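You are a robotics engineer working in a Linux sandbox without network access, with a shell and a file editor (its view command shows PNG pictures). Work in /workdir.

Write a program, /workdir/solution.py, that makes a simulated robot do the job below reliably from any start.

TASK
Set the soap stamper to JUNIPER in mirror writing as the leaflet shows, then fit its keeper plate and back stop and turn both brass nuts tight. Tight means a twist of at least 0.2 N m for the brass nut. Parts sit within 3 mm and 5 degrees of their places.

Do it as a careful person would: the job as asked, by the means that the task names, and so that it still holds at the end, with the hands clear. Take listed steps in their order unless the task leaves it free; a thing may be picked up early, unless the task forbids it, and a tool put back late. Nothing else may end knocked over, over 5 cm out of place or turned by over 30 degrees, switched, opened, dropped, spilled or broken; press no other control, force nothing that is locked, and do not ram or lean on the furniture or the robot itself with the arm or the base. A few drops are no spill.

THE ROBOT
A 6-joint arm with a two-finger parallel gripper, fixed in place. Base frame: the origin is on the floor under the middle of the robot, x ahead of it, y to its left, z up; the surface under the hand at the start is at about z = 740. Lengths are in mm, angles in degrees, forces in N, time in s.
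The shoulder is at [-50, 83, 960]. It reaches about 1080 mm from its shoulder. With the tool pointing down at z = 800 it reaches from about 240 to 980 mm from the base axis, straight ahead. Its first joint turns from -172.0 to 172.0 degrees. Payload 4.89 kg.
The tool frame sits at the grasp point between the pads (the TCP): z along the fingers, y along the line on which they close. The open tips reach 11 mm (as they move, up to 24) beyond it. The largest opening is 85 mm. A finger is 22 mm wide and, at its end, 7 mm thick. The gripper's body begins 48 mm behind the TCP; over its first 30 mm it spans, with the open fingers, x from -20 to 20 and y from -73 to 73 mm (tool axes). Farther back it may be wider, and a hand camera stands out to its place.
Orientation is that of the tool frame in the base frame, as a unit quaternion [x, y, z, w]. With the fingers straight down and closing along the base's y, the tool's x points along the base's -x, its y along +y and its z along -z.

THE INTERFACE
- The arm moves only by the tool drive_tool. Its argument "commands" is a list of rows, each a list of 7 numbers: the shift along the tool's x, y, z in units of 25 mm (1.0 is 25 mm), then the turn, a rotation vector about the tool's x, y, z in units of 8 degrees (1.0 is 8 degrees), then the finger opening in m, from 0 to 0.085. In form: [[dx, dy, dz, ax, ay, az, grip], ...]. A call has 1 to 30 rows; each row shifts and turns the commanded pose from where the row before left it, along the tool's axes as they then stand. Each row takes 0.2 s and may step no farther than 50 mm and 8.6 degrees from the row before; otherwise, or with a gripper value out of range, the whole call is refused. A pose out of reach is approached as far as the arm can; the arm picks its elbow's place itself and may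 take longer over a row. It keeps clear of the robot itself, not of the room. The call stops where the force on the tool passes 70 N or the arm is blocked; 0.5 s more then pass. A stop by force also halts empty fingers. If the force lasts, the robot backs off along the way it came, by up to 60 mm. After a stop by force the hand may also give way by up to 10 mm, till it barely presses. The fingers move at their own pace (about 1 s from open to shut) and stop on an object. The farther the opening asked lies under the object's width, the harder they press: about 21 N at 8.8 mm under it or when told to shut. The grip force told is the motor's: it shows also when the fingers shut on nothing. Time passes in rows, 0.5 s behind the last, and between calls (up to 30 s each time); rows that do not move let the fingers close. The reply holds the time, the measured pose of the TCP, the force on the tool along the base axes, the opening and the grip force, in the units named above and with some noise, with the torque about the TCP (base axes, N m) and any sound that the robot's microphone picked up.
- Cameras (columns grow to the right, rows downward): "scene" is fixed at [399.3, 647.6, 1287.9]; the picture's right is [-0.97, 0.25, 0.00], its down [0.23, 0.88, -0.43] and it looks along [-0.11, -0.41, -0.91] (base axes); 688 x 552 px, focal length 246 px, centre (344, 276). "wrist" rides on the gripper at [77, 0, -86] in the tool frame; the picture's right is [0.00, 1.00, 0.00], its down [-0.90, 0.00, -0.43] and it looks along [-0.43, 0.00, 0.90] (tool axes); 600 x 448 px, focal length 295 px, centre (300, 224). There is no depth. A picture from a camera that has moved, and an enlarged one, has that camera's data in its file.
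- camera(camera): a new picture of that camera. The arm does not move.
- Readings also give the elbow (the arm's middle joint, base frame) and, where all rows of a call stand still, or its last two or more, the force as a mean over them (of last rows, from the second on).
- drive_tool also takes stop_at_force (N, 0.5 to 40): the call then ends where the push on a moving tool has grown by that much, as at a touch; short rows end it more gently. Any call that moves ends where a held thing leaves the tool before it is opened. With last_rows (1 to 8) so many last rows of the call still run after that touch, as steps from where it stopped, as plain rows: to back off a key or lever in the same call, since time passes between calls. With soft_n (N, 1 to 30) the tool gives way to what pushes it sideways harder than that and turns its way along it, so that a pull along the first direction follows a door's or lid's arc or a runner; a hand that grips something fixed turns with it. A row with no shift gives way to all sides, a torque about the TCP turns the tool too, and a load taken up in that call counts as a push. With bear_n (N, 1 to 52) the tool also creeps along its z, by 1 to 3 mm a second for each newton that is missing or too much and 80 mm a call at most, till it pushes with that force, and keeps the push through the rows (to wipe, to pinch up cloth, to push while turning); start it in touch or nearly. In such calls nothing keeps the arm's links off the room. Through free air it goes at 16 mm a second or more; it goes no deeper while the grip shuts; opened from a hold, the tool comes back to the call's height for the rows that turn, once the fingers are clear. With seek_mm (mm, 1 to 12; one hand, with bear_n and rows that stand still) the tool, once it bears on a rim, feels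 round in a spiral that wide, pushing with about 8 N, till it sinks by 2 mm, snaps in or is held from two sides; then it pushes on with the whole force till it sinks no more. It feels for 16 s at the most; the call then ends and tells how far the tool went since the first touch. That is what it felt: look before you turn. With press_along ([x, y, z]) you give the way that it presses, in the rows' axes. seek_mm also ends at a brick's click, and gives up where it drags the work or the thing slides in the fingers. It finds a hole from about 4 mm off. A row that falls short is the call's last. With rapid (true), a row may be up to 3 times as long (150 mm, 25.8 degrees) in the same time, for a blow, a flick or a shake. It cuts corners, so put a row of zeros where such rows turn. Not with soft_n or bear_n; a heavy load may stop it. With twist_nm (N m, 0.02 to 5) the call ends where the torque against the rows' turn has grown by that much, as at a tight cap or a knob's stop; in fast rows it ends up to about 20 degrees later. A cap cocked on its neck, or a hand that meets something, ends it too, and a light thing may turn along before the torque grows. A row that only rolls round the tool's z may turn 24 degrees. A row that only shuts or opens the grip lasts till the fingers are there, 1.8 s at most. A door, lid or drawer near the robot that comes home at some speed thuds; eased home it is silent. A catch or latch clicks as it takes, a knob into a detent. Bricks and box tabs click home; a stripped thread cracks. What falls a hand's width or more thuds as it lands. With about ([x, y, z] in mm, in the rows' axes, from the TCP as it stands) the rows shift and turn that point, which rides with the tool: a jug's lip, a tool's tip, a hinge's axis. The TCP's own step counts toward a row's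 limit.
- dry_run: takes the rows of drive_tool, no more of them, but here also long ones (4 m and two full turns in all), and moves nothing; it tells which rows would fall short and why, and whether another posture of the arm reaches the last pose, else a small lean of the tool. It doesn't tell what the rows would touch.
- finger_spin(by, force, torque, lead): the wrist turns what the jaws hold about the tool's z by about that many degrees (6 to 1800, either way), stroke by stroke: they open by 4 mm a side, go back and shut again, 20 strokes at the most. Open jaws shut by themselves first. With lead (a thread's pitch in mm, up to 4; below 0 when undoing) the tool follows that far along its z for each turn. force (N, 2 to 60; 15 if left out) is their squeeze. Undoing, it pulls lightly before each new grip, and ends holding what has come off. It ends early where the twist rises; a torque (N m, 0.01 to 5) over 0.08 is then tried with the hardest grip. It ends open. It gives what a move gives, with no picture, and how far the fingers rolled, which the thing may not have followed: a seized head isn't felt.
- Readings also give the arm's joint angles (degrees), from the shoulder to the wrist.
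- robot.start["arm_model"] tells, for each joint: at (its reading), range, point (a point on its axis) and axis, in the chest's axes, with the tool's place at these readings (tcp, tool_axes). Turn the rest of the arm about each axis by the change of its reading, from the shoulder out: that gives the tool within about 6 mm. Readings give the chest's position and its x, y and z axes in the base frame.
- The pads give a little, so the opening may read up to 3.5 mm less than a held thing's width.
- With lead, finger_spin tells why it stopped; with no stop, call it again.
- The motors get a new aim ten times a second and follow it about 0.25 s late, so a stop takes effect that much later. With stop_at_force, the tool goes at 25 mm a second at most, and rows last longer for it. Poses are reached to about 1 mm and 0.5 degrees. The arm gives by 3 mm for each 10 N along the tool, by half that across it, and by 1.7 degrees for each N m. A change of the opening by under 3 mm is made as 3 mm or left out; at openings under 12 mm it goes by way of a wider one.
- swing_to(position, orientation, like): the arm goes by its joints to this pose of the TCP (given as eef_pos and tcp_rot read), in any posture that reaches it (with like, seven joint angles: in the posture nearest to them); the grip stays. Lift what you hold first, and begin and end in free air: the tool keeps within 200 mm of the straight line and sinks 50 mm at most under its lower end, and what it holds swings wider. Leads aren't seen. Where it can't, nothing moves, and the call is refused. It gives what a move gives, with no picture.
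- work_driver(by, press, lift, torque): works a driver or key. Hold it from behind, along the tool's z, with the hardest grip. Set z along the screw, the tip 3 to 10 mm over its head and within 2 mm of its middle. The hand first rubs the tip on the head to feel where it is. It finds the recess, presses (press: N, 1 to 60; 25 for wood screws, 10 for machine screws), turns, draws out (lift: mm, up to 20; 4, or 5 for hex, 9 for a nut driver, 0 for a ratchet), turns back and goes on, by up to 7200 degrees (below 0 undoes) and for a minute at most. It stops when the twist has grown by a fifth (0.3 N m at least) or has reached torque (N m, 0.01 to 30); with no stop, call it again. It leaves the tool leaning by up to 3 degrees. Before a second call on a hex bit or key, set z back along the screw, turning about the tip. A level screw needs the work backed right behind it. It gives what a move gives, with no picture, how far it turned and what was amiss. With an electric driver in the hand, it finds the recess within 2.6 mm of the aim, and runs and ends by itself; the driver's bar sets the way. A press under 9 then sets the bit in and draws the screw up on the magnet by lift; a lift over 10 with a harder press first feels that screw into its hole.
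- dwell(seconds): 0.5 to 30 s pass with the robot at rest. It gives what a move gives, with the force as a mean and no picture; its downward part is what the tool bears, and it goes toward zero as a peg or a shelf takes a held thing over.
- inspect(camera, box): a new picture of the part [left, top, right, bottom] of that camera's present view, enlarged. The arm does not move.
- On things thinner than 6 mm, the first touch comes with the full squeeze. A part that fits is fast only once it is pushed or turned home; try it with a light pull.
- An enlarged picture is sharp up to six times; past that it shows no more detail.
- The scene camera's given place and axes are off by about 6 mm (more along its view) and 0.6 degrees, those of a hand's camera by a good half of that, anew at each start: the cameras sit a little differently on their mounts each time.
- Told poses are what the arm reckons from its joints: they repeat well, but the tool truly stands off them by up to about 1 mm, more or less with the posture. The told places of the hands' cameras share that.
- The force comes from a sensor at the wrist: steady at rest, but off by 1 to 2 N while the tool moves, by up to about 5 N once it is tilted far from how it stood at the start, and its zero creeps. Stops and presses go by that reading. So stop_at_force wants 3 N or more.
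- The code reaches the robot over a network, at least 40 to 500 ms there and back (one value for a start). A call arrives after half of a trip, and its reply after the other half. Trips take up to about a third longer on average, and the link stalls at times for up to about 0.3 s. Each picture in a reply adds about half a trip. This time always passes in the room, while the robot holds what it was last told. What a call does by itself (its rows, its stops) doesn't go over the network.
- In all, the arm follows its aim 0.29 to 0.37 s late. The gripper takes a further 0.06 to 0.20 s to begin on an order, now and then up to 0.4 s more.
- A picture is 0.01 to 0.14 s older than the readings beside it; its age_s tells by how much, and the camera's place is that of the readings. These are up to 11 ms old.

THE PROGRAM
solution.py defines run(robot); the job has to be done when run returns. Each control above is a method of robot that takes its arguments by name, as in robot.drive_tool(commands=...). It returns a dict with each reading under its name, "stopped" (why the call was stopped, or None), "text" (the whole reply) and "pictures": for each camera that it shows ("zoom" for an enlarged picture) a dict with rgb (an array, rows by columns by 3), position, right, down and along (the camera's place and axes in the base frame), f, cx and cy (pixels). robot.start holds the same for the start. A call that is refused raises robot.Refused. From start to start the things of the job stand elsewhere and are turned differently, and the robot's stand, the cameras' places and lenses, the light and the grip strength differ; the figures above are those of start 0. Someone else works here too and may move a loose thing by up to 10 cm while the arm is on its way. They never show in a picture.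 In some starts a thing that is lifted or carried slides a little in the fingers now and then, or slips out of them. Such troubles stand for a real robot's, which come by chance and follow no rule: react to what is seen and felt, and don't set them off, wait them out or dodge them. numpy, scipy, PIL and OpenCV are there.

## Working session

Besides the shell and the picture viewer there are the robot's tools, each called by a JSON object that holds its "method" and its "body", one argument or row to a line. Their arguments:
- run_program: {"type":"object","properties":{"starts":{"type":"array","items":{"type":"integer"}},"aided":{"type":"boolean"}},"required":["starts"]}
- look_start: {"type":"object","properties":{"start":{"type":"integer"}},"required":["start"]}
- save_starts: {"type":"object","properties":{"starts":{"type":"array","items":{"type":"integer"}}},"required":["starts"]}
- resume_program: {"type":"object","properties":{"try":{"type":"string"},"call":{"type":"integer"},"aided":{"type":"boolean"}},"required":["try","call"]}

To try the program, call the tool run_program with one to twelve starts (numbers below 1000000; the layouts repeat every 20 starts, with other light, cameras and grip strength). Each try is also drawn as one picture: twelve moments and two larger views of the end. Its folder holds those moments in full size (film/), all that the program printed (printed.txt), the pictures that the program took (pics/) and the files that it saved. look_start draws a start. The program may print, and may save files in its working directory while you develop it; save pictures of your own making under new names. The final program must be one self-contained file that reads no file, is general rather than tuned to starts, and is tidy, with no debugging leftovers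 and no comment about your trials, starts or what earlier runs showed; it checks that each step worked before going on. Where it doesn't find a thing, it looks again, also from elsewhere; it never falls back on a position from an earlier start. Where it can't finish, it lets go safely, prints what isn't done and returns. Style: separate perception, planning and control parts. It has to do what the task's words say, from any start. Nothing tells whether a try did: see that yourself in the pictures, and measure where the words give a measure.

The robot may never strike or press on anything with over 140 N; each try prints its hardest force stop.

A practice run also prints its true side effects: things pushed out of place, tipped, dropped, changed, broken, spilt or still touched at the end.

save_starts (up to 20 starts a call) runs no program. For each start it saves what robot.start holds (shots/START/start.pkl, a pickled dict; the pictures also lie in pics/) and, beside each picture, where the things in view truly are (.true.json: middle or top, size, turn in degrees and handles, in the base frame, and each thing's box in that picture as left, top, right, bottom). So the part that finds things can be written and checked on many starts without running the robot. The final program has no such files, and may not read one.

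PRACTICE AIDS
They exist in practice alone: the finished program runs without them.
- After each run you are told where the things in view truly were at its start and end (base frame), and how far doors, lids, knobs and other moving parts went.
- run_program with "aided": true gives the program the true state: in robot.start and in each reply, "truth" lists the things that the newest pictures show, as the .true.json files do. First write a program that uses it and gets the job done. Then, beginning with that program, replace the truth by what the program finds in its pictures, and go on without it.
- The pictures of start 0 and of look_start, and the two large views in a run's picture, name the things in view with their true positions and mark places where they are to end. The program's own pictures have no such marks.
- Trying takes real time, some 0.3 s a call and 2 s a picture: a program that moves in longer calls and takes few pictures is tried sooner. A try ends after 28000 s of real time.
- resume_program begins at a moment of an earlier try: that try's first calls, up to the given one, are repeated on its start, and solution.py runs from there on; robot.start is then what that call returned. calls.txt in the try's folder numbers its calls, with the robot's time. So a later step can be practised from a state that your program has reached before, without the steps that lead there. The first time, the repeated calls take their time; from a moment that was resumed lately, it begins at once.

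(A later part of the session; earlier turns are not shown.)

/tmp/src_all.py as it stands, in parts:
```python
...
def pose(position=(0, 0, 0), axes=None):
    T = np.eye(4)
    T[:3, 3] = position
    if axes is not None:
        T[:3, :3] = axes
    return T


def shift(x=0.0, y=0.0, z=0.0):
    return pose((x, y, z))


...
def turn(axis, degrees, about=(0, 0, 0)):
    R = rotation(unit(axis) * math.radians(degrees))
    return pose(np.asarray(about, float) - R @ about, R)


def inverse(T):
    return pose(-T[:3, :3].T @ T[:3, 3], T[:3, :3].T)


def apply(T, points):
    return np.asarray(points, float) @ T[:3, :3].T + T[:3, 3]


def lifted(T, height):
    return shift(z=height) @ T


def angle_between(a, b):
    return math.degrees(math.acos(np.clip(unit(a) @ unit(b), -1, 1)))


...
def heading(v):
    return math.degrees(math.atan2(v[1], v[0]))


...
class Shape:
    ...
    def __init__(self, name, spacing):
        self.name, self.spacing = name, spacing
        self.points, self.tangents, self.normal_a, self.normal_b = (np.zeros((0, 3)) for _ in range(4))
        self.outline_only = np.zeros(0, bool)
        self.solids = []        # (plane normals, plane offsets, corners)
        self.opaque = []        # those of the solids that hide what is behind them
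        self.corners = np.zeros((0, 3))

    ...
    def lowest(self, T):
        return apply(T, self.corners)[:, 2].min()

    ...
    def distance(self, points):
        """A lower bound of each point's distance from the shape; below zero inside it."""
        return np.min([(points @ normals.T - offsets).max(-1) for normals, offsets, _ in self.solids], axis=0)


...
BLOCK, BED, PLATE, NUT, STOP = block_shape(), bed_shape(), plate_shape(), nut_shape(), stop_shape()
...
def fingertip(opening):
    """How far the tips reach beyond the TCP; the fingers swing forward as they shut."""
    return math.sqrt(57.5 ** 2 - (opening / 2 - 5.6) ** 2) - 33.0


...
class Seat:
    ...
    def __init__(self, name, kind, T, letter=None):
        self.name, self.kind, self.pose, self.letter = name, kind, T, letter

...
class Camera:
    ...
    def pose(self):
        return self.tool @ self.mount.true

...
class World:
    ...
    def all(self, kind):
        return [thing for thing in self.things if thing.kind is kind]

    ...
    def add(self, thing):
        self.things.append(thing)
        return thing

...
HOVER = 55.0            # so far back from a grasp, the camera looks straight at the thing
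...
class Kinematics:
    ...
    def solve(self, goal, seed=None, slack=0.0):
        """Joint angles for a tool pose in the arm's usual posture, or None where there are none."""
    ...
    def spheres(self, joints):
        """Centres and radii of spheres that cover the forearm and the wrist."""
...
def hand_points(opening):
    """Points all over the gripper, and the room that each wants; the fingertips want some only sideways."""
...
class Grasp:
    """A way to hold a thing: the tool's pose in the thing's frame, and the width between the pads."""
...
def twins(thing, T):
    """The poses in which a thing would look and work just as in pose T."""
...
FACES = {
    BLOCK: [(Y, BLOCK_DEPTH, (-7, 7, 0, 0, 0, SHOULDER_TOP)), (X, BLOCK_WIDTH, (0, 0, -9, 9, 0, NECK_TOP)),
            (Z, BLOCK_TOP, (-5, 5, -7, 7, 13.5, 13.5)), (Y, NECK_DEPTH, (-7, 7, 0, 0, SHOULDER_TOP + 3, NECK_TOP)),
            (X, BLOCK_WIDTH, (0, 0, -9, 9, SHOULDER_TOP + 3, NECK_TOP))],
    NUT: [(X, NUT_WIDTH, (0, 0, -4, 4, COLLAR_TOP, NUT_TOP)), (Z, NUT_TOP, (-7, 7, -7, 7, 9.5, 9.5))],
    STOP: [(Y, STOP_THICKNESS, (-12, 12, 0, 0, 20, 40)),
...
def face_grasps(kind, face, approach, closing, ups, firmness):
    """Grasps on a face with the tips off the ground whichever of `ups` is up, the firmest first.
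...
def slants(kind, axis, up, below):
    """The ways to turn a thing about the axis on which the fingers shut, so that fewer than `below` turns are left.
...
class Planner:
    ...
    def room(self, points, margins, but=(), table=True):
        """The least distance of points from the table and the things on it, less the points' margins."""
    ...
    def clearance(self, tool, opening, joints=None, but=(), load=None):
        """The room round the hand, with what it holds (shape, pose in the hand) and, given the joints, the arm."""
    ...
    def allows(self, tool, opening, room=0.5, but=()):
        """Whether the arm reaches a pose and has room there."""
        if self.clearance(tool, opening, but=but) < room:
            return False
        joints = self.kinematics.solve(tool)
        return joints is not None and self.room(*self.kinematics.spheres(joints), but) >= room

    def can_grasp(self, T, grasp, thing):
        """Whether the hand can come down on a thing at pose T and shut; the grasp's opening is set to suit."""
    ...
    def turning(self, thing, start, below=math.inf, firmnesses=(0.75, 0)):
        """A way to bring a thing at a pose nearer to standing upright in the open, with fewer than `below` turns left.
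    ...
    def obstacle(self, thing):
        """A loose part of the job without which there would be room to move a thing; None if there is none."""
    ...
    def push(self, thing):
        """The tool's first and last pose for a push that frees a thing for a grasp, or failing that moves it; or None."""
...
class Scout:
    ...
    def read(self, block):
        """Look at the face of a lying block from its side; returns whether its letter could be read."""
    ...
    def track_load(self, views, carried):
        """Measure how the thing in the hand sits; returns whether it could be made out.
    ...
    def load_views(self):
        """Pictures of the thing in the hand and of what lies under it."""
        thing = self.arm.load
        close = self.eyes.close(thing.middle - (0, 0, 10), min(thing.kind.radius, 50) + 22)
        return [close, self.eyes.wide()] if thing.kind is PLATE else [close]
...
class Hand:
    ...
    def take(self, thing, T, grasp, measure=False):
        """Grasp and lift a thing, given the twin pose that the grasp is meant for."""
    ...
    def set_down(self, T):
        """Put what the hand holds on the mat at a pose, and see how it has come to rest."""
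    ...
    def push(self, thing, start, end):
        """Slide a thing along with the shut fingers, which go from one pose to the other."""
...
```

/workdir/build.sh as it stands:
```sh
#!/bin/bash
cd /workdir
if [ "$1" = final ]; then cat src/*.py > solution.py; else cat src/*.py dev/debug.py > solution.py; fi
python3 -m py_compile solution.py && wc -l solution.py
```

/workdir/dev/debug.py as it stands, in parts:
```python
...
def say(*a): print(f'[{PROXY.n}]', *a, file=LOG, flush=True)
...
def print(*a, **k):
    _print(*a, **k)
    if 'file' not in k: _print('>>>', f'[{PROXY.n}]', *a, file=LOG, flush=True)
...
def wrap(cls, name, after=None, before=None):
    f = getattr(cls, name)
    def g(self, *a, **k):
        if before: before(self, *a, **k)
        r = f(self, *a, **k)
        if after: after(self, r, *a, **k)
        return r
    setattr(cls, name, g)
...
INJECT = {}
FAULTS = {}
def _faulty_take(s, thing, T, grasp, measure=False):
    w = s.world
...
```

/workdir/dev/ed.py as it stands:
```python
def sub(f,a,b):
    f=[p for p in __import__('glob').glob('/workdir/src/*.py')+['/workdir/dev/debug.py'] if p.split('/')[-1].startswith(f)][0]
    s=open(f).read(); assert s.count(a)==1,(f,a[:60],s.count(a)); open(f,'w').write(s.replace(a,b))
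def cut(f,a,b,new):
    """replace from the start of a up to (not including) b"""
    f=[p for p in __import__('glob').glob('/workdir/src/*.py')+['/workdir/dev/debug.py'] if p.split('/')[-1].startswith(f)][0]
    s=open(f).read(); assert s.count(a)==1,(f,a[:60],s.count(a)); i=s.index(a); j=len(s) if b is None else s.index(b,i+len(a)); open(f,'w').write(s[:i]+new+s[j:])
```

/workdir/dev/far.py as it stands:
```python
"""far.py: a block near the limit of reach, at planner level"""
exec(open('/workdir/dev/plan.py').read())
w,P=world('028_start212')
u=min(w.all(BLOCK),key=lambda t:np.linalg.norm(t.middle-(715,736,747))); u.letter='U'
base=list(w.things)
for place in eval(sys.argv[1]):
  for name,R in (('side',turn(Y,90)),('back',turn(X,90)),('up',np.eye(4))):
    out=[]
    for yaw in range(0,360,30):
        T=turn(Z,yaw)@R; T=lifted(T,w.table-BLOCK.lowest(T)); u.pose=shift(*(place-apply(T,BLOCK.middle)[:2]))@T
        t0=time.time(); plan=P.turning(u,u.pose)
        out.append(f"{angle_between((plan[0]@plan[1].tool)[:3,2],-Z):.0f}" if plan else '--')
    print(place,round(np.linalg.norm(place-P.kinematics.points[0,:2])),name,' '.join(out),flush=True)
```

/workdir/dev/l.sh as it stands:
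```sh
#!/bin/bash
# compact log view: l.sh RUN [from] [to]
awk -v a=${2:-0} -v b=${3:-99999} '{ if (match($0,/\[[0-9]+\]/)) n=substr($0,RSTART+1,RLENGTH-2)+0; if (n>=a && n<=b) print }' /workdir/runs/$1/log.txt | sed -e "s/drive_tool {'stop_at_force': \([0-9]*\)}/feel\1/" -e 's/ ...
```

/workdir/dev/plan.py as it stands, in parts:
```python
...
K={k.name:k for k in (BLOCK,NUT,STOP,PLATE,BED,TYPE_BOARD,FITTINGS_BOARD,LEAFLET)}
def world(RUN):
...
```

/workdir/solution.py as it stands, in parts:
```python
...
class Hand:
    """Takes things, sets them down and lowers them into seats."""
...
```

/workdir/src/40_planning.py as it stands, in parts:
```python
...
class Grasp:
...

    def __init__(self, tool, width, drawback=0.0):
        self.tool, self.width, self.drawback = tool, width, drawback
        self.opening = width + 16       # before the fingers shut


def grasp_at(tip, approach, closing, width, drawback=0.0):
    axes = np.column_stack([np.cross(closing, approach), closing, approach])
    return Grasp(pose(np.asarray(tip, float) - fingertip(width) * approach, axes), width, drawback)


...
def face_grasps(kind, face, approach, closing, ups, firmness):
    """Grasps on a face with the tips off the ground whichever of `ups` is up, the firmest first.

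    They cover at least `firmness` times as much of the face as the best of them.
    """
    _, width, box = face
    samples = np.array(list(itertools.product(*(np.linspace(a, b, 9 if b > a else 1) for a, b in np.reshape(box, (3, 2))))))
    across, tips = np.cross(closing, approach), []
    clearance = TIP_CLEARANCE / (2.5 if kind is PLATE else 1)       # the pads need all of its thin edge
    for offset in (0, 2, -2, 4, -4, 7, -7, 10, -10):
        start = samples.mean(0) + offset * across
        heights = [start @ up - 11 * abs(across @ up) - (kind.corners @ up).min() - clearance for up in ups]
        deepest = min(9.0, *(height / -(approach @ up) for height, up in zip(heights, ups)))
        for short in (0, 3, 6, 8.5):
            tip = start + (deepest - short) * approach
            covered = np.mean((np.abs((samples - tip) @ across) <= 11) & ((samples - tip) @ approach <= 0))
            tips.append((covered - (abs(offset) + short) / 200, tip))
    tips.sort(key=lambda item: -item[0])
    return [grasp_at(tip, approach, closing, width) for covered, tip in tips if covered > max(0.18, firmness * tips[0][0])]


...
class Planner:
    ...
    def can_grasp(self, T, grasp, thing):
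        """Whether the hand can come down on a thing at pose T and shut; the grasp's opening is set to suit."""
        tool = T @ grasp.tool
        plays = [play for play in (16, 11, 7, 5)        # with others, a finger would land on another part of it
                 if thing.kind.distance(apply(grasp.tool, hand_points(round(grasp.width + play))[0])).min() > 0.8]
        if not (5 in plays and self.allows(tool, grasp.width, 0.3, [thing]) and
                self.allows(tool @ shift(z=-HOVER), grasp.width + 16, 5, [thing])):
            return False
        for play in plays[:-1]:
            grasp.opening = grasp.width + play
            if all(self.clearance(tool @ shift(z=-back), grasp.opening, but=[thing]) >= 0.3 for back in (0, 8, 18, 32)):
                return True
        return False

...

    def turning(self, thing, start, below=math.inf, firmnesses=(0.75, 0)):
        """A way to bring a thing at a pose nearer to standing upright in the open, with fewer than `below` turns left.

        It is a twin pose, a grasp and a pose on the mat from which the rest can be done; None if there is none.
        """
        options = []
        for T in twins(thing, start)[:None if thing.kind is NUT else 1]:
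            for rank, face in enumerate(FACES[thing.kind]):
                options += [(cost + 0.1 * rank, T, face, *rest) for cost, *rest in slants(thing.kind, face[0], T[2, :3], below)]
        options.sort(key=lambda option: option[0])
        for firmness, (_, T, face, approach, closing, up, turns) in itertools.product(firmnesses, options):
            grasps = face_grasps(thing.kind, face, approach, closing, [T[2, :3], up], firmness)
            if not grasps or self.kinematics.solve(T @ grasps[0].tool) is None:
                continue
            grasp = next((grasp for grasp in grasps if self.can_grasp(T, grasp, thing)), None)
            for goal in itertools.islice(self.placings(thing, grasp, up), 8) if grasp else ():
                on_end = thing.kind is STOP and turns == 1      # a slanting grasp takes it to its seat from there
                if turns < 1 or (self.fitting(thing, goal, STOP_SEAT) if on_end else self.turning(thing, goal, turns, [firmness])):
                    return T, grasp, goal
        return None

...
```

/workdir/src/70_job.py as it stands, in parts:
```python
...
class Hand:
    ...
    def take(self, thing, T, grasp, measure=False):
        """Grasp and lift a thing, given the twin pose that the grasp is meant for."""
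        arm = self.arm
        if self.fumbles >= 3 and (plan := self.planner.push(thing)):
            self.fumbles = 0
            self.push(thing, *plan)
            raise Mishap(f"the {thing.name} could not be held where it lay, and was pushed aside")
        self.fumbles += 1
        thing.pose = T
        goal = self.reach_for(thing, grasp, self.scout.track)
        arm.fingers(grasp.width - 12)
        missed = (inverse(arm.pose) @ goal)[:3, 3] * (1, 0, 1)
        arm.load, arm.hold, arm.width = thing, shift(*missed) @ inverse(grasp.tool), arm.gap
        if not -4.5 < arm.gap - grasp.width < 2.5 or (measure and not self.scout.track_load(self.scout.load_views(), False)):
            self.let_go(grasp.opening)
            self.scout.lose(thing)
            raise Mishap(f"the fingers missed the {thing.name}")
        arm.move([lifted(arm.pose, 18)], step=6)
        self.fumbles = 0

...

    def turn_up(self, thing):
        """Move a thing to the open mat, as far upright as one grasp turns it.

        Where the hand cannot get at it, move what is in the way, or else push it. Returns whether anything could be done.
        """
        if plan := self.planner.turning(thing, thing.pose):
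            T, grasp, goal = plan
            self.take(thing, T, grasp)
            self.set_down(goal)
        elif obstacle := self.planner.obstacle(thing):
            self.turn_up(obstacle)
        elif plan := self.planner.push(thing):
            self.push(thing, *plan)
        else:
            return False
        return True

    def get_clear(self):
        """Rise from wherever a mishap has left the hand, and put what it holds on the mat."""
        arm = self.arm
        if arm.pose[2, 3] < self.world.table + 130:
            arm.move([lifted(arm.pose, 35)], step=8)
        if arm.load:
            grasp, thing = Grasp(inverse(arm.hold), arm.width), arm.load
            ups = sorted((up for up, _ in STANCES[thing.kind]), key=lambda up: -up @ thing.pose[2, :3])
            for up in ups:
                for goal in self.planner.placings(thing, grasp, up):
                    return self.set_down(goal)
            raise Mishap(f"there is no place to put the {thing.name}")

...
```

```bash
cd /workdir && cat > /tmp/c.py <<'E'
exec(open('/workdir/dev/plan.py').read())
w,P=world('028_start212')
u=min(w.all(BLOCK),key=lambda t:np.linalg.norm(t.middle-(715,736,747))); u.letter='U'
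place=(777,768); K=P.kinematics
T=turn(Z,0)@turn(Y,90); T=lifted(T,w.table-BLOCK.lowest(T)); u.pose=T=shift(*(place-apply(T,BLOCK.middle)[:2]))@T
seen=set()
lo,hi=K.low.copy(),K.high.copy(); print(lo,hi)
for face in FACES[BLOCK][:3]:
    for cost,ap,cl,up,turns in slants(BLOCK,face[0],T[2,:3],9):
        A=T[:3,:3]@ap; C=T[:3,:3]@cl; key=tuple(np.r_[A,C].round(2))
        if key in seen or A[0]+A[1]<0.5: continue
        seen.add(key)
        g=face_grasps(BLOCK,face,ap,cl,[T[2,:3],up],0)
        if not g: print(face[1],A,'no grasp'); continue
        tool=T@g[0].tool
        j=K.solve(tool,slack=40)
        print(face[1],'lean %.0f'%angle_between(A,-Z),'az %.0f'%heading(A),'camup',tool[2,0]>0,'joints',j,'' if j is None else ('room %.0f'%P.room(*K.spheres(j),[u]),'clear %.1f'%P.clearance(tool,g[0].width,but=[u]),any(P.can_grasp(T,x,u) for x in g)))
E
python3 /tmp/c.py
```

```text
[-167.  -92.   15.  -63.   20. -172.] [167. 109. 161. 270. 160. 172.]
24.0 lean 66 az 0 camup True joints None 
24.0 lean 60 az 0 camup True joints None 
24.0 lean 54 az 0 camup True joints None 
24.0 lean 48 az 0 camup True joints None 
24.0 lean 42 az 0 camup True joints None 
24.0 lean 36 az 0 camup False joints None 
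24.0 lean 36 az 0 camup True joints None 
24.0 lean 30 az 0 camup False joints None 
24.0 lean 30 az 0 camup True joints None 
27.0 lean 30 az 90 camup False joints None 
27.0 lean 36 az 90 camup False joints None 
27.0 lean 54 az 90 camup True joints None 
27.0 lean 60 az 90 camup True joints None 
27.0 lean 66 az 90 camup True joints None 
27.0 lean 30 az 90 camup True joints None 
27.0 lean 36 az 90 camup True joints None 
27.0 lean 42 az 90 camup True joints None 
27.0 lean 48 az 90 camup True joints None 
```

```bash
cd /workdir && python3 - <<'E'
exec(open('dev/ed.py').read())
sub('40','''    def __init__(self, tool, width, drawback=0.0):
        self.tool, self.width, self.drawback = tool, width, drawback
        self.opening = width + 16       # before the fingers shut


def grasp_at(tip, approach, closing, width, drawback=0.0):
    axes = np.column_stack([np.cross(closing, approach), closing, approach])
    return Grasp(pose(np.asarray(tip, float) - fingertip(width) * approach, axes), width, drawback)
''','''    def __init__(self, tool, width, drawback=0.0, slack=0.0):
        self.tool, self.width, self.drawback = tool, width, drawback
        self.slack = slack                      # so much wider is a thing that stays askew between the pads
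        self.opening = width + slack + 16       # before the fingers shut


def grasp_at(tip, approach, closing, width, drawback=0.0, slack=0.0):
    axes = np.column_stack([np.cross(closing, approach), closing, approach])
    return Grasp(pose(np.asarray(tip, float) - fingertip(width) * approach, axes), width, drawback, slack)
''')
sub('40','''    _, width, box = face
''','''    axis, width, box = face
    slack = 1.4 * kind.radius * np.linalg.norm(np.cross(axis, closing))
''')
sub('40','''    return [grasp_at(tip, approach, closing, width) for covered, tip in tips if covered > max(0.18, firmness * tips[0][0])]''',
'''    return [grasp_at(tip, approach, closing, width, slack=slack)
            for covered, tip in tips if covered > max(0.18, firmness * tips[0][0])]''')
sub('40','''        tool = T @ grasp.tool
        plays = [play for play in (16, 11, 7, 5)        # with others, a finger would land on another part of it
                 if thing.kind.distance(apply(grasp.tool, hand_points(round(grasp.width + play))[0])).min() > 0.8]
        if not (5 in plays and self.allows(tool, grasp.width, 0.3, [thing]) and
                self.allows(tool @ shift(z=-HOVER), grasp.width + 16, 5, [thing])):
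            return False
        for play in plays[:-1]:
            grasp.opening = grasp.width + play
''','''        tool, width = T @ grasp.tool, grasp.width + grasp.slack
        plays = [play for play in (16, 11, 7, 5)        # with others, a finger would land on another part of it
                 if thing.kind.distance(apply(grasp.tool, hand_points(round(width + play))[0])).min() > 0.8]
        if not (5 in plays and self.allows(tool, grasp.width, 0.3, [thing]) and
                self.allows(tool @ shift(z=-HOVER), width + 16, 5, [thing])):
            return False
        for play in plays[:-1]:
            grasp.opening = width + play
''')
sub('40','''    def turning(self, thing, start, below=math.inf, firmnesses=(0.75, 0)):
        """A way to bring a thing at a pose nearer to standing upright in the open, with fewer than `below` turns left.

        It is a twin pose, a grasp and a pose on the mat from which the rest can be done; None if there is none.
        """
        options = []
        for T in twins(thing, start)[:None if thing.kind is NUT else 1]:
            for rank, face in enumerate(FACES[thing.kind]):
                options += [(cost + 0.1 * rank, T, face, *rest) for cost, *rest in slants(thing.kind, face[0], T[2, :3], below)]
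''','''    def turning(self, thing, start, below=math.inf, firmnesses=(0.75, 0), skews=(0,)):
        """A way to bring a thing at a pose nearer to standing upright in the open, with fewer than `below` turns left.

        It is a twin pose, a grasp and a pose on the mat from which the rest can be done; None if there is none.
        The fingers meet the thing's faces at one of the angles `skews`, taken about the vertical.
        """
        options = []
        for T, skew in itertools.product(twins(thing, start)[:None if thing.kind is NUT else 1], skews):
            for rank, face in enumerate(FACES[thing.kind]):
                ways = slants(thing.kind, apply(turn(T[2, :3], skew), face[0]), T[2, :3], below)
                options += [(cost + 0.1 * rank + abs(skew), T, face, *rest) for cost, *rest in ways]
''')
sub('70','''        arm.load, arm.hold, arm.width = thing, shift(*missed) @ inverse(grasp.tool), arm.gap
        if not -4.5 < arm.gap - grasp.width < 2.5 or (measure and not self.scout.track_load(self.scout.load_views(), False)):
''','''        arm.load, arm.hold, arm.width = thing, shift(*missed) @ inverse(grasp.tool), min(arm.gap, grasp.width)
        held = -4.5 < arm.gap - grasp.width < 2.5 + grasp.slack
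        if not held or (measure and not self.scout.track_load(self.scout.load_views(), False)):
''')
cut('70','''    def turn_up(self, thing):''','''    def get_clear''','''    def transfer(self, thing, T, grasp, goal):
        self.take(thing, T, grasp)
        self.set_down(goal)

    def turn_up(self, thing):
        """Move a thing to the open mat, as far upright as one grasp turns it; returns whether anything could be done.

        Where the hand cannot get at it, move what is in the way, or push it, or else take it askew.
        """
        if plan := self.planner.turning(thing, thing.pose):
            self.transfer(thing, *plan)
        elif obstacle := self.planner.obstacle(thing):
            self.turn_up(obstacle)
        elif plan := self.planner.push(thing):
            self.push(thing, *plan)
        elif plan := self.planner.turning(thing, thing.pose, skews=(15, -15, 28, -28)):
            self.transfer(thing, *plan)
        else:
            return False
        return True

''')
E
python3 - <<'E'
s=open('/workdir/dev/far.py').read()
s=s.replace("t0=time.time(); plan=P.turning(u,u.pose)","t0=time.time(); plan=P.turning(u,u.pose) or P.turning(u,u.pose,skews=(15,-15,28,-28))").replace("""-Z):.0f}" if plan""","""-Z):.0f}/{plan[1].slack:.0f}" if plan""").replace("range(0,360,30)","range(0,120,15)")
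open('/workdir/dev/far.py','w').write(s)
E
(timeout 560 python3 dev/far.py "[(777,768),(790,790)]" > /tmp/o1 &  timeout 560 python3 dev/far.py "[(800,800),(760,790)]" > /tmp/o2; wait); cat /tmp/o1 /tmp/o2
```

```text
(777, 768) 1051 side 42/13 42/7 42/0 36/7 36/0 42/0 42/7 42/7
(777, 768) 1051 back 48/7 42/7 42/0 42/7 42/0 48/0 48/7 42/7
(777, 768) 1051 up 48/7 42/7 42/0 36/0 42/0 48/0 48/7 42/7
(790, 790) 1076 side -- -- 48/13 48/7 48/0 -- -- --
(790, 790) 1076 back -- -- -- -- -- -- -- --
(790, 790) 1076 up -- -- -- -- -- -- -- --
(800, 800) 1090 side -- -- -- -- -- -- -- --
(800, 800) 1090 back -- -- -- -- -- -- -- --
(800, 800) 1090 up -- -- -- -- -- -- -- --
(760, 790) 1056 side 42/13 42/7 42/0 42/7 42/0 48/0 42/13 48/7
(760, 790) 1056 back 48/7 48/7 48/0 42/7 42/0 48/0 48/7 48/7
(760, 790) 1056 up 48/7 48/7 48/0 36/0 42/0 48/0 48/7 48/7
```

```bash
cd /workdir && python3 - <<'E'
exec(open('dev/ed.py').read())
sub('debug',"FAULTS = {}\n","""FAULTS = {'skew': [28, -15, -28, 15]}
_turn_up = Hand.turn_up
def _skewed(s, thing):
    if FAULTS.get('skew') and (plan := s.planner.turning(thing, thing.pose, skews=(FAULTS['skew'].pop(0),))):
        say('FAULT skew', plan[1].width, plan[1].slack); s.transfer(thing, *plan); return True
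    return _turn_up(s, thing)
Hand.turn_up = _skewed
wrap(Hand, 'take', lambda s, r, *a, **k: say('  gap', s.arm.gap))
""")
E
./build.sh; python3 -c "
import os; os.chdir('/tmp'); exec(open('/workdir/solution.py').read()); print('ok')"
```

```text
2489 solution.py
okTraceback (most recent call last):
  File "<string>", line 2, in <module>
    import os; os.chdir('/tmp'); exec(open('/workdir/solution.py').read()); print('ok')
                                                                            ~~~~~^^^^^^
  File "<string>", line 2382, in print
AttributeError: 'NoneType' object has no attribute 'n'
```

{"method": "run_program", "body": {
  "starts": [232,220],
  "aided": true
}}

```text
start 232: the program ran to its end; ended at 1267 s after 603 calls; force stops 0; side effects: none; picture: runs/029_start232/film.png
truly, at the start (base frame, mm): stamp bed middle [603.0, 279.0, 762.0], turned -14.0 degrees; letter j block middle [607.0, 554.0, 747.0], turned -123.0 degrees; letter u block middle [715.0, 736.0, 747.0], turned -132.0 degrees; letter n block middle [735.0, 498.0, 763.0], turned -90.0 degrees; letter i block middle [730.0, 674.0, 763.0], turned -114.0 degrees; letter p block middle [611.0, 720.0, 754.0], turned -50.0 degrees; letter e block middle [688.0, 574.0, 763.0], turned -83.0 degrees; keeper plate middle [660.0, 50.0, 764.0], turned -90.0 degrees; back stop middle [751.0, -25.0, 756.0], turned -178.0 degrees; brass nut middle [739.0, 132.0, 758.0], turned 46.0 degrees; brass nut middle [750.0, -96.0, 753.0], turned 7.0 degrees; fittings board middle [700.0, 50.0, 750.0], turned -90.0 degrees; face cloth middle [661.0, -257.0, 760.0], its own corners [[681.0, -183.0, 745.0], [605.0, -246.0, 743.0], [639.0, -400.0, 743.0], [757.0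, -196.0, 745.0]], 35% lying open; soap stamper leaflet middle [941.0, 243.0, 873.0], turned -92.0 degrees
truly, at the end (base frame, mm): stamp bed middle [603.0, 279.0, 762.0], turned -14.0 degrees; letter j block middle [645.0, 268.0, 768.0], turned -14.0 degrees; letter u block middle [631.0, 271.0, 768.0], turned -14.0 degrees; letter n block middle [617.0, 275.0, 768.0], turned 166.0 degrees; letter i block middle [604.0, 279.0, 768.0], turned 166.0 degrees; letter p block middle [590.0, 282.0, 768.0], turned -14.0 degrees; letter e block middle [577.0, 285.0, 768.0], turned -14.0 degrees; letter r block middle [562.0, 289.0, 768.0], turned -14.0 degrees; keeper plate middle [604.0, 279.0, 771.0], turned -14.0 degrees; back stop middle [612.0, 315.0, 769.0], turned -14.0 degrees; brass nut middle [681.0, 260.0, 783.0], turned 60.0 degrees; brass nut middle [525.0, 298.0, 783.0], turned 5.0 degrees; letter a block middle [665.0, 498.0, 763.0], turned -90.0 degrees
Mishap: the block J slipped from the fingers
Mishap: the block U slipped from the fingers
Mishap: the block N slipped from the fingers
The stamper is set and its nuts are tight.

start 220: the program ran to its end; ended at 1156 s after 533 calls; force stops 0; side effects: none; picture: runs/029_start220/film.png
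truly, at the start (base frame, mm): stamp bed middle [616.0, 337.0, 762.0], turned -46.0 degrees; letter j block middle [546.0, 698.0, 752.0], turned -108.0 degrees; letter u block middle [645.0, 695.0, 763.0], turned 47.0 degrees; letter n block middle [685.0, 498.0, 763.0], turned -90.0 degrees; letter i block middle [626.0, 547.0, 763.0], turned -170.0 degrees; letter p block middle [564.0, 731.0, 754.0], turned 64.0 degrees; letter e block middle [585.0, 592.0, 763.0], turned 77.0 degrees; letter r block middle [548.0, 630.0, 752.0], turned -88.0 degrees; keeper plate middle [611.0, 44.0, 764.0], turned -90.0 degrees; back stop middle [691.0, 44.0, 776.0], turned -90.0 degrees; brass nut middle [691.0, 141.0, 758.0], turned 90.0 degrees; brass nut middle [678.0, -41.0, 758.0], turned -119.0 degrees
truly, at the end (base frame, mm): stamp bed middle [615.0, 337.0, 762.0], turned -46.0 degrees; letter j block middle [645.0, 306.0, 768.0], turned -46.0 degrees; letter u block middle [635.0, 316.0, 768.0], turned -46.0 degrees; letter n block middle [625.0, 326.0, 768.0], turned 134.0 degrees; letter i block middle [616.0, 336.0, 768.0], turned -46.0 degrees; letter p block middle [606.0, 346.0, 768.0], turned -46.0 degrees; letter e block middle [596.0, 357.0, 768.0], turned -46.0 degrees; letter r block middle [585.0, 367.0, 768.0], turned -46.0 degrees; keeper plate middle [616.0, 337.0, 771.0], turned -46.0 degrees; back stop middle [642.0, 362.0, 769.0], turned -46.0 degrees; brass nut middle [671.0, 280.0, 783.0], turned 152.0 degrees; brass nut middle [560.0, 394.0, 783.0], turned -119.0 degrees; letter a block middle [615.0, 498.0, 763.0], turned -90.0 degrees; letter l block middle [615.0, 636.0, 763.0], turned -90.0 degrees; type board middle [650.0, 590.0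, 744.0], turned -90.0 degrees; letter t block middle [685.0, 590.0, 763.0], turned -90.0 degrees
Mishap: the row leaves no room for the last block
The stamper is set and its nuts are tight.
```

```bash
cd /workdir && for r in 029_start232 029_start220; do echo == $r; W=135 dev/l.sh $r | grep -A7 'FAULT skew' | grep -v 'examine\|look_over'; done; echo; W=140 dev/l.sh 029_start220 | grep -B14 -A12 'no room' 
```

```text
== 029_start232
[84] FAULT skew 27.0 12.603809728545285
[84] TAKE block J [607. 554. 746.4] tilt 90 s0.75 ~letter j d=[ 0.01 0.01 -0.55] tilt 90 dyaw -23.3 lean 0 w27.0 o46.603809728545286 cp
[86] track block J [607.2 554. 746.5] tilt 90 s0.79 ~letter j d=[ 0.21 0.02 -0.5 ] tilt 90 dyaw -42.5 
[91] gap 32.3
[91] SET [481. 540. 746.] lean 0
[96] feel3 stop=row 10F=[0.0, 0.2, 0.4] gap=32.3
[99] glance block [487.2 526.7 746.4] tilt 90 s0.74 ~letter j d=[ 0.22 -0.29 -0.56] tilt 90 dyaw 74.1 
[101] read block [715.7 735.5 746.4] tilt 90 s0.84 ~letter u d=[ 0.66 -0.48 -0.57] tilt 90 dyaw 121.6
[101] FAULT skew 24.0 6.94846270978244
[101] TAKE block [715.7 735.5 746.4] tilt 90 s0.84 ~letter u d=[ 0.66 -0.48 -0.57] tilt 90 dyaw 121.6 lean 36 w24.0 o37.94846270978244 
[103] track block [715.6 735.4 746.5] tilt 90 s0.98 ~letter u d=[ 0.64 -0.59 -0.53] tilt 90 dyaw 123.2 
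[108] gap 26.4
[108] SET [407. 660. 746.] lean 36
[114] feel3 stop=row 9F=[1.4, -0.6, -1.0] gap=26.4
[117] glance block [413.4 647.8 746.4] tilt 90 s0.90 ~letter u d=[ 0.41 -0.25 -0.59] tilt 90 dyaw -69.5 
--
[129] FAULT skew 24.0 12.603809793646496
[129] TAKE block J [486.8 527.1 746.7] tilt 90 s0.89 ~letter j d=[-0.17 0.09 -0.3 ] tilt 90 dyaw -135.2 lean 0 w24.0 o52.6038097936465 
[131] track block J [487.4 527.1 746.7] tilt 90 s0.93 ~letter j d=[ 0.39 0.07 -0.3 ] tilt 90 dyaw -150.8 
[136] gap 26.4
[136] SET [483. 515. 746.] lean 0
[139] feel3 stop=row 9F=[0.0, 0.9, 0.7] gap=26.4
[142] glance block [486.9 528.3 746.5] tilt 90 s0.89 ~letter j d=[-0.1 0.29 -0.55] tilt 90 dyaw 20.0 
--
[148] FAULT skew 24.0 6.948463654641039
[148] TAKE block J [487. 527.4 746.7] tilt 90 s0.86 ~letter j d=[-0. -0.56 -0.27] tilt 90 dyaw -128.6 lean 0 w24.0 o46.94846365464104 c
[150] track block J [487.2 527.8 746.8] tilt 90 s0.90 ~letter j d=[ 0.2 -0.23 -0.22] tilt 90 dyaw -139.5 
[155] gap 26.4
[155] SET [484. 515. 746.] lean 0
[158] feel3 stop=row 10F=[0.3, 1.0, 0.8] gap=26.4
[161] glance block [486.1 527.8 746.4] tilt 90 s0.86 ~letter j d=[ 0.13 -0.23 -0.56] tilt 90 dyaw -16.6 
== 029_start220
[89] FAULT skew 14.0 12.603806603581242
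[89] TAKE block J [544.4 698.4 751.7] tilt 90 s0.88 ~letter j d=[-1.58 0.42 -0.31] tilt 90 dyaw -0.0 lean 0 w14.0 o42.60380660358124 cp
[91] track block J [544.7 698.5 751.7] tilt 90 s0.77 ~letter j d=[-1.34 0.48 -0.32] tilt 90 dyaw -0.8 
[96] gap 14.1
[96] SET [402. 593. 752.] lean 0
[101] feel3 stop=row 10F=[-0.1, 0.0, 0.9] gap=14.1
[104] glance block [415.1 602.8 751.6] tilt 90 s0.83 ~letter j d=[-0.93 -0.16 -0.4 ] tilt 90 dyaw 0.6 
--
[111] FAULT skew 14.0 6.948461986626147
[111] TAKE block J [415.1 603. 751.8] tilt 90 s0.87 ~letter j d=[-0.91 0.03 -0.23] tilt 90 dyaw -0.1 lean 0 w14.0 o36.94846198662614 cp
[113] track block J [414.9 603. 751.8] tilt 90 s0.84 ~letter j d=[-1.07 -0.01 -0.16] tilt 90 dyaw 0.5 
[118] gap 14.1
[118] SET [410. 587. 752.] lean 0
[121] feel3 stop=row 9F=[-0.1, 0.0, 0.6] gap=14.1
[124] glance block [414.1 599.8 751.5] tilt 90 s0.83 ~letter j d=[-0.88 -0.18 -0.46] tilt 90 dyaw 0.5 
--
[131] FAULT skew 14.0 12.603807137706404
[131] TAKE block J [414.5 600.3 751.8] tilt 90 s0.88 ~letter j d=[-0.5 0.32 -0.19] tilt 90 dyaw -0.2 lean 0 w14.0 o42.603807137706404 c
[134] track block J [414.1 600. 751.9] tilt 90 s0.84 ~letter j d=[-0.91 -0.03 -0.14] tilt 90 dyaw -0.0 
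[139] gap 14.1
[139] SET [415. 613. 752.] lean 0
[142] feel3 stop=row 10F=[-0.2, -0.2, 0.8] gap=14.1
[145] glance block J [414.4 601.3 751.6] tilt 90 s0.86 ~letter j d=[-0.61 0.33 -0.37] tilt 90 dyaw 0.5 
--
[151] FAULT skew 14.0 6.948463747744172
[151] TAKE block J [413.9 601.3 751.9] tilt 90 s0.86 ~letter j d=[-1.1 0.31 -0.14] tilt 90 dyaw 0.7 lean 0 w14.0 o36.94846374774417 cpu
[153] track block J [414. 601.3 751.9] tilt 90 s0.90 ~letter j d=[-1.01 0.35 -0.13] tilt 90 dyaw 0.6 
[158] gap 14.1
[158] SET [414. 587. 752.] lean 0
[161] feel3 stop=row 10F=[-0.1, 0.0, 1.0] gap=14.1
[164] glance block [413.8 599.9 751.6] tilt 90 s0.81 ~letter j d=[-1.17 -0.07 -0.43] tilt 90 dyaw 0.6 

[314] load [-0.19 -0.03 -0.02] [ 0. 0.8 -0.1] s0.87 d=[-1.31 -0.68 -1.98] tilt 0 dyaw -0.2
[314] loadleast block 0.87 0.86
[315] gap 17.9
[320] load [ 0.03 0.02 -0.16] [ 0. 0.2 -0. ] s0.88 d=[-1.83 1.28 -1.54] tilt 1 dyaw 0.5
[320] loadleast block 0.88 0.88
[321] bed True [615.2 338.17 739.91] -45.52 s0.86
[323] feel6 stop= F=[-0.2, 0.6, -0.1] gap=17.9
[323] at [-30.49 -0.99 36.23] r[-0.1 0.4 -0.1]
[324] at [-30.58 0.21 32.03] r[-0.1 0.4 -0.1]
[325] at [-30.29 0.07 29.93] r[-0.1 0.4 -0.1]
[326] at [-30.59 0.08 14.43] r[-0.1 0.4 -0.1]
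[328] at [-27.69 -0.17 15.51] r[-0.2 0.6 -0.1]
[331] bed True [614.99 337.92 739.86] -45.52 s0.88
[332] track block E [594.8 358.1 767.4] tilt 0 s0.92 ~letter e d=[-1.2 0.06 -0.64] tilt 0 dyaw -0.4 [-28.52 -0.3 14. ] r[-0. 0. -1.9]
>>> [332] Mishap: the row leaves no room for the last block
[333] TAKE block E [594.8 358.1 767.4] tilt 0 s0.92 ~letter e d=[-1.2 0.06 -0.64] tilt 0 dyaw -0.4 lean 0 w18.0 o34.0 cpu 67
[335] track block E [595. 357.6 767.5] tilt 0 s0.91 ~letter e d=[-0.96 -0.37 -0.55] tilt 0 dyaw -0.0 
[340] gap 17.9
[340] SET [438. 264. 740.] lean 0
[345] feel3 stop=row 10F=[0.0, 0.8, 0.0] gap=17.9
[348] glance block E [437.7 263.4 753.4] tilt 0 s0.86 ~letter e d=[-0.28 0.37 -0.61] tilt 0 dyaw 0.1 sure
[348] TAKE block E [437.7 263.4 753.4] tilt 0 s0.86 ~letter e d=[-0.28 0.37 -0.61] tilt 0 dyaw 0.1 lean 0 w18.0 o34.0 cpu 67
[350] track block E [437.1 263.3 753.5] tilt 0 s0.92 ~letter e d=[-0.9 0.31 -0.54] tilt 0 dyaw 0.1 
[355] load [ 0.14 -0.04 -0.01] [-0. 0.5 0.1] s0.88 d=[-1.42 0.23 -0.83] tilt 0 dyaw 0.4
[355] loadleast block 0.88 0.88
[356] gap 17.9
[361] load [0.01 0.05 0. ] [-0. 0. 0.1] s0.90 d=[-1.2 0.53 -0.49] tilt 1 dyaw -0.3
```

```bash
cd /workdir && sed -i "s/^FAULTS = {'skew'.*/FAULTS = {}/" dev/debug.py && ./build.sh final && cp solution.py dev/final_030.py && python3 -c "import solution; print('ok')" && grep -c "FAULT\|INJECT\|pickle" solution.py
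```

```text
2348 solution.py
ok
0
```

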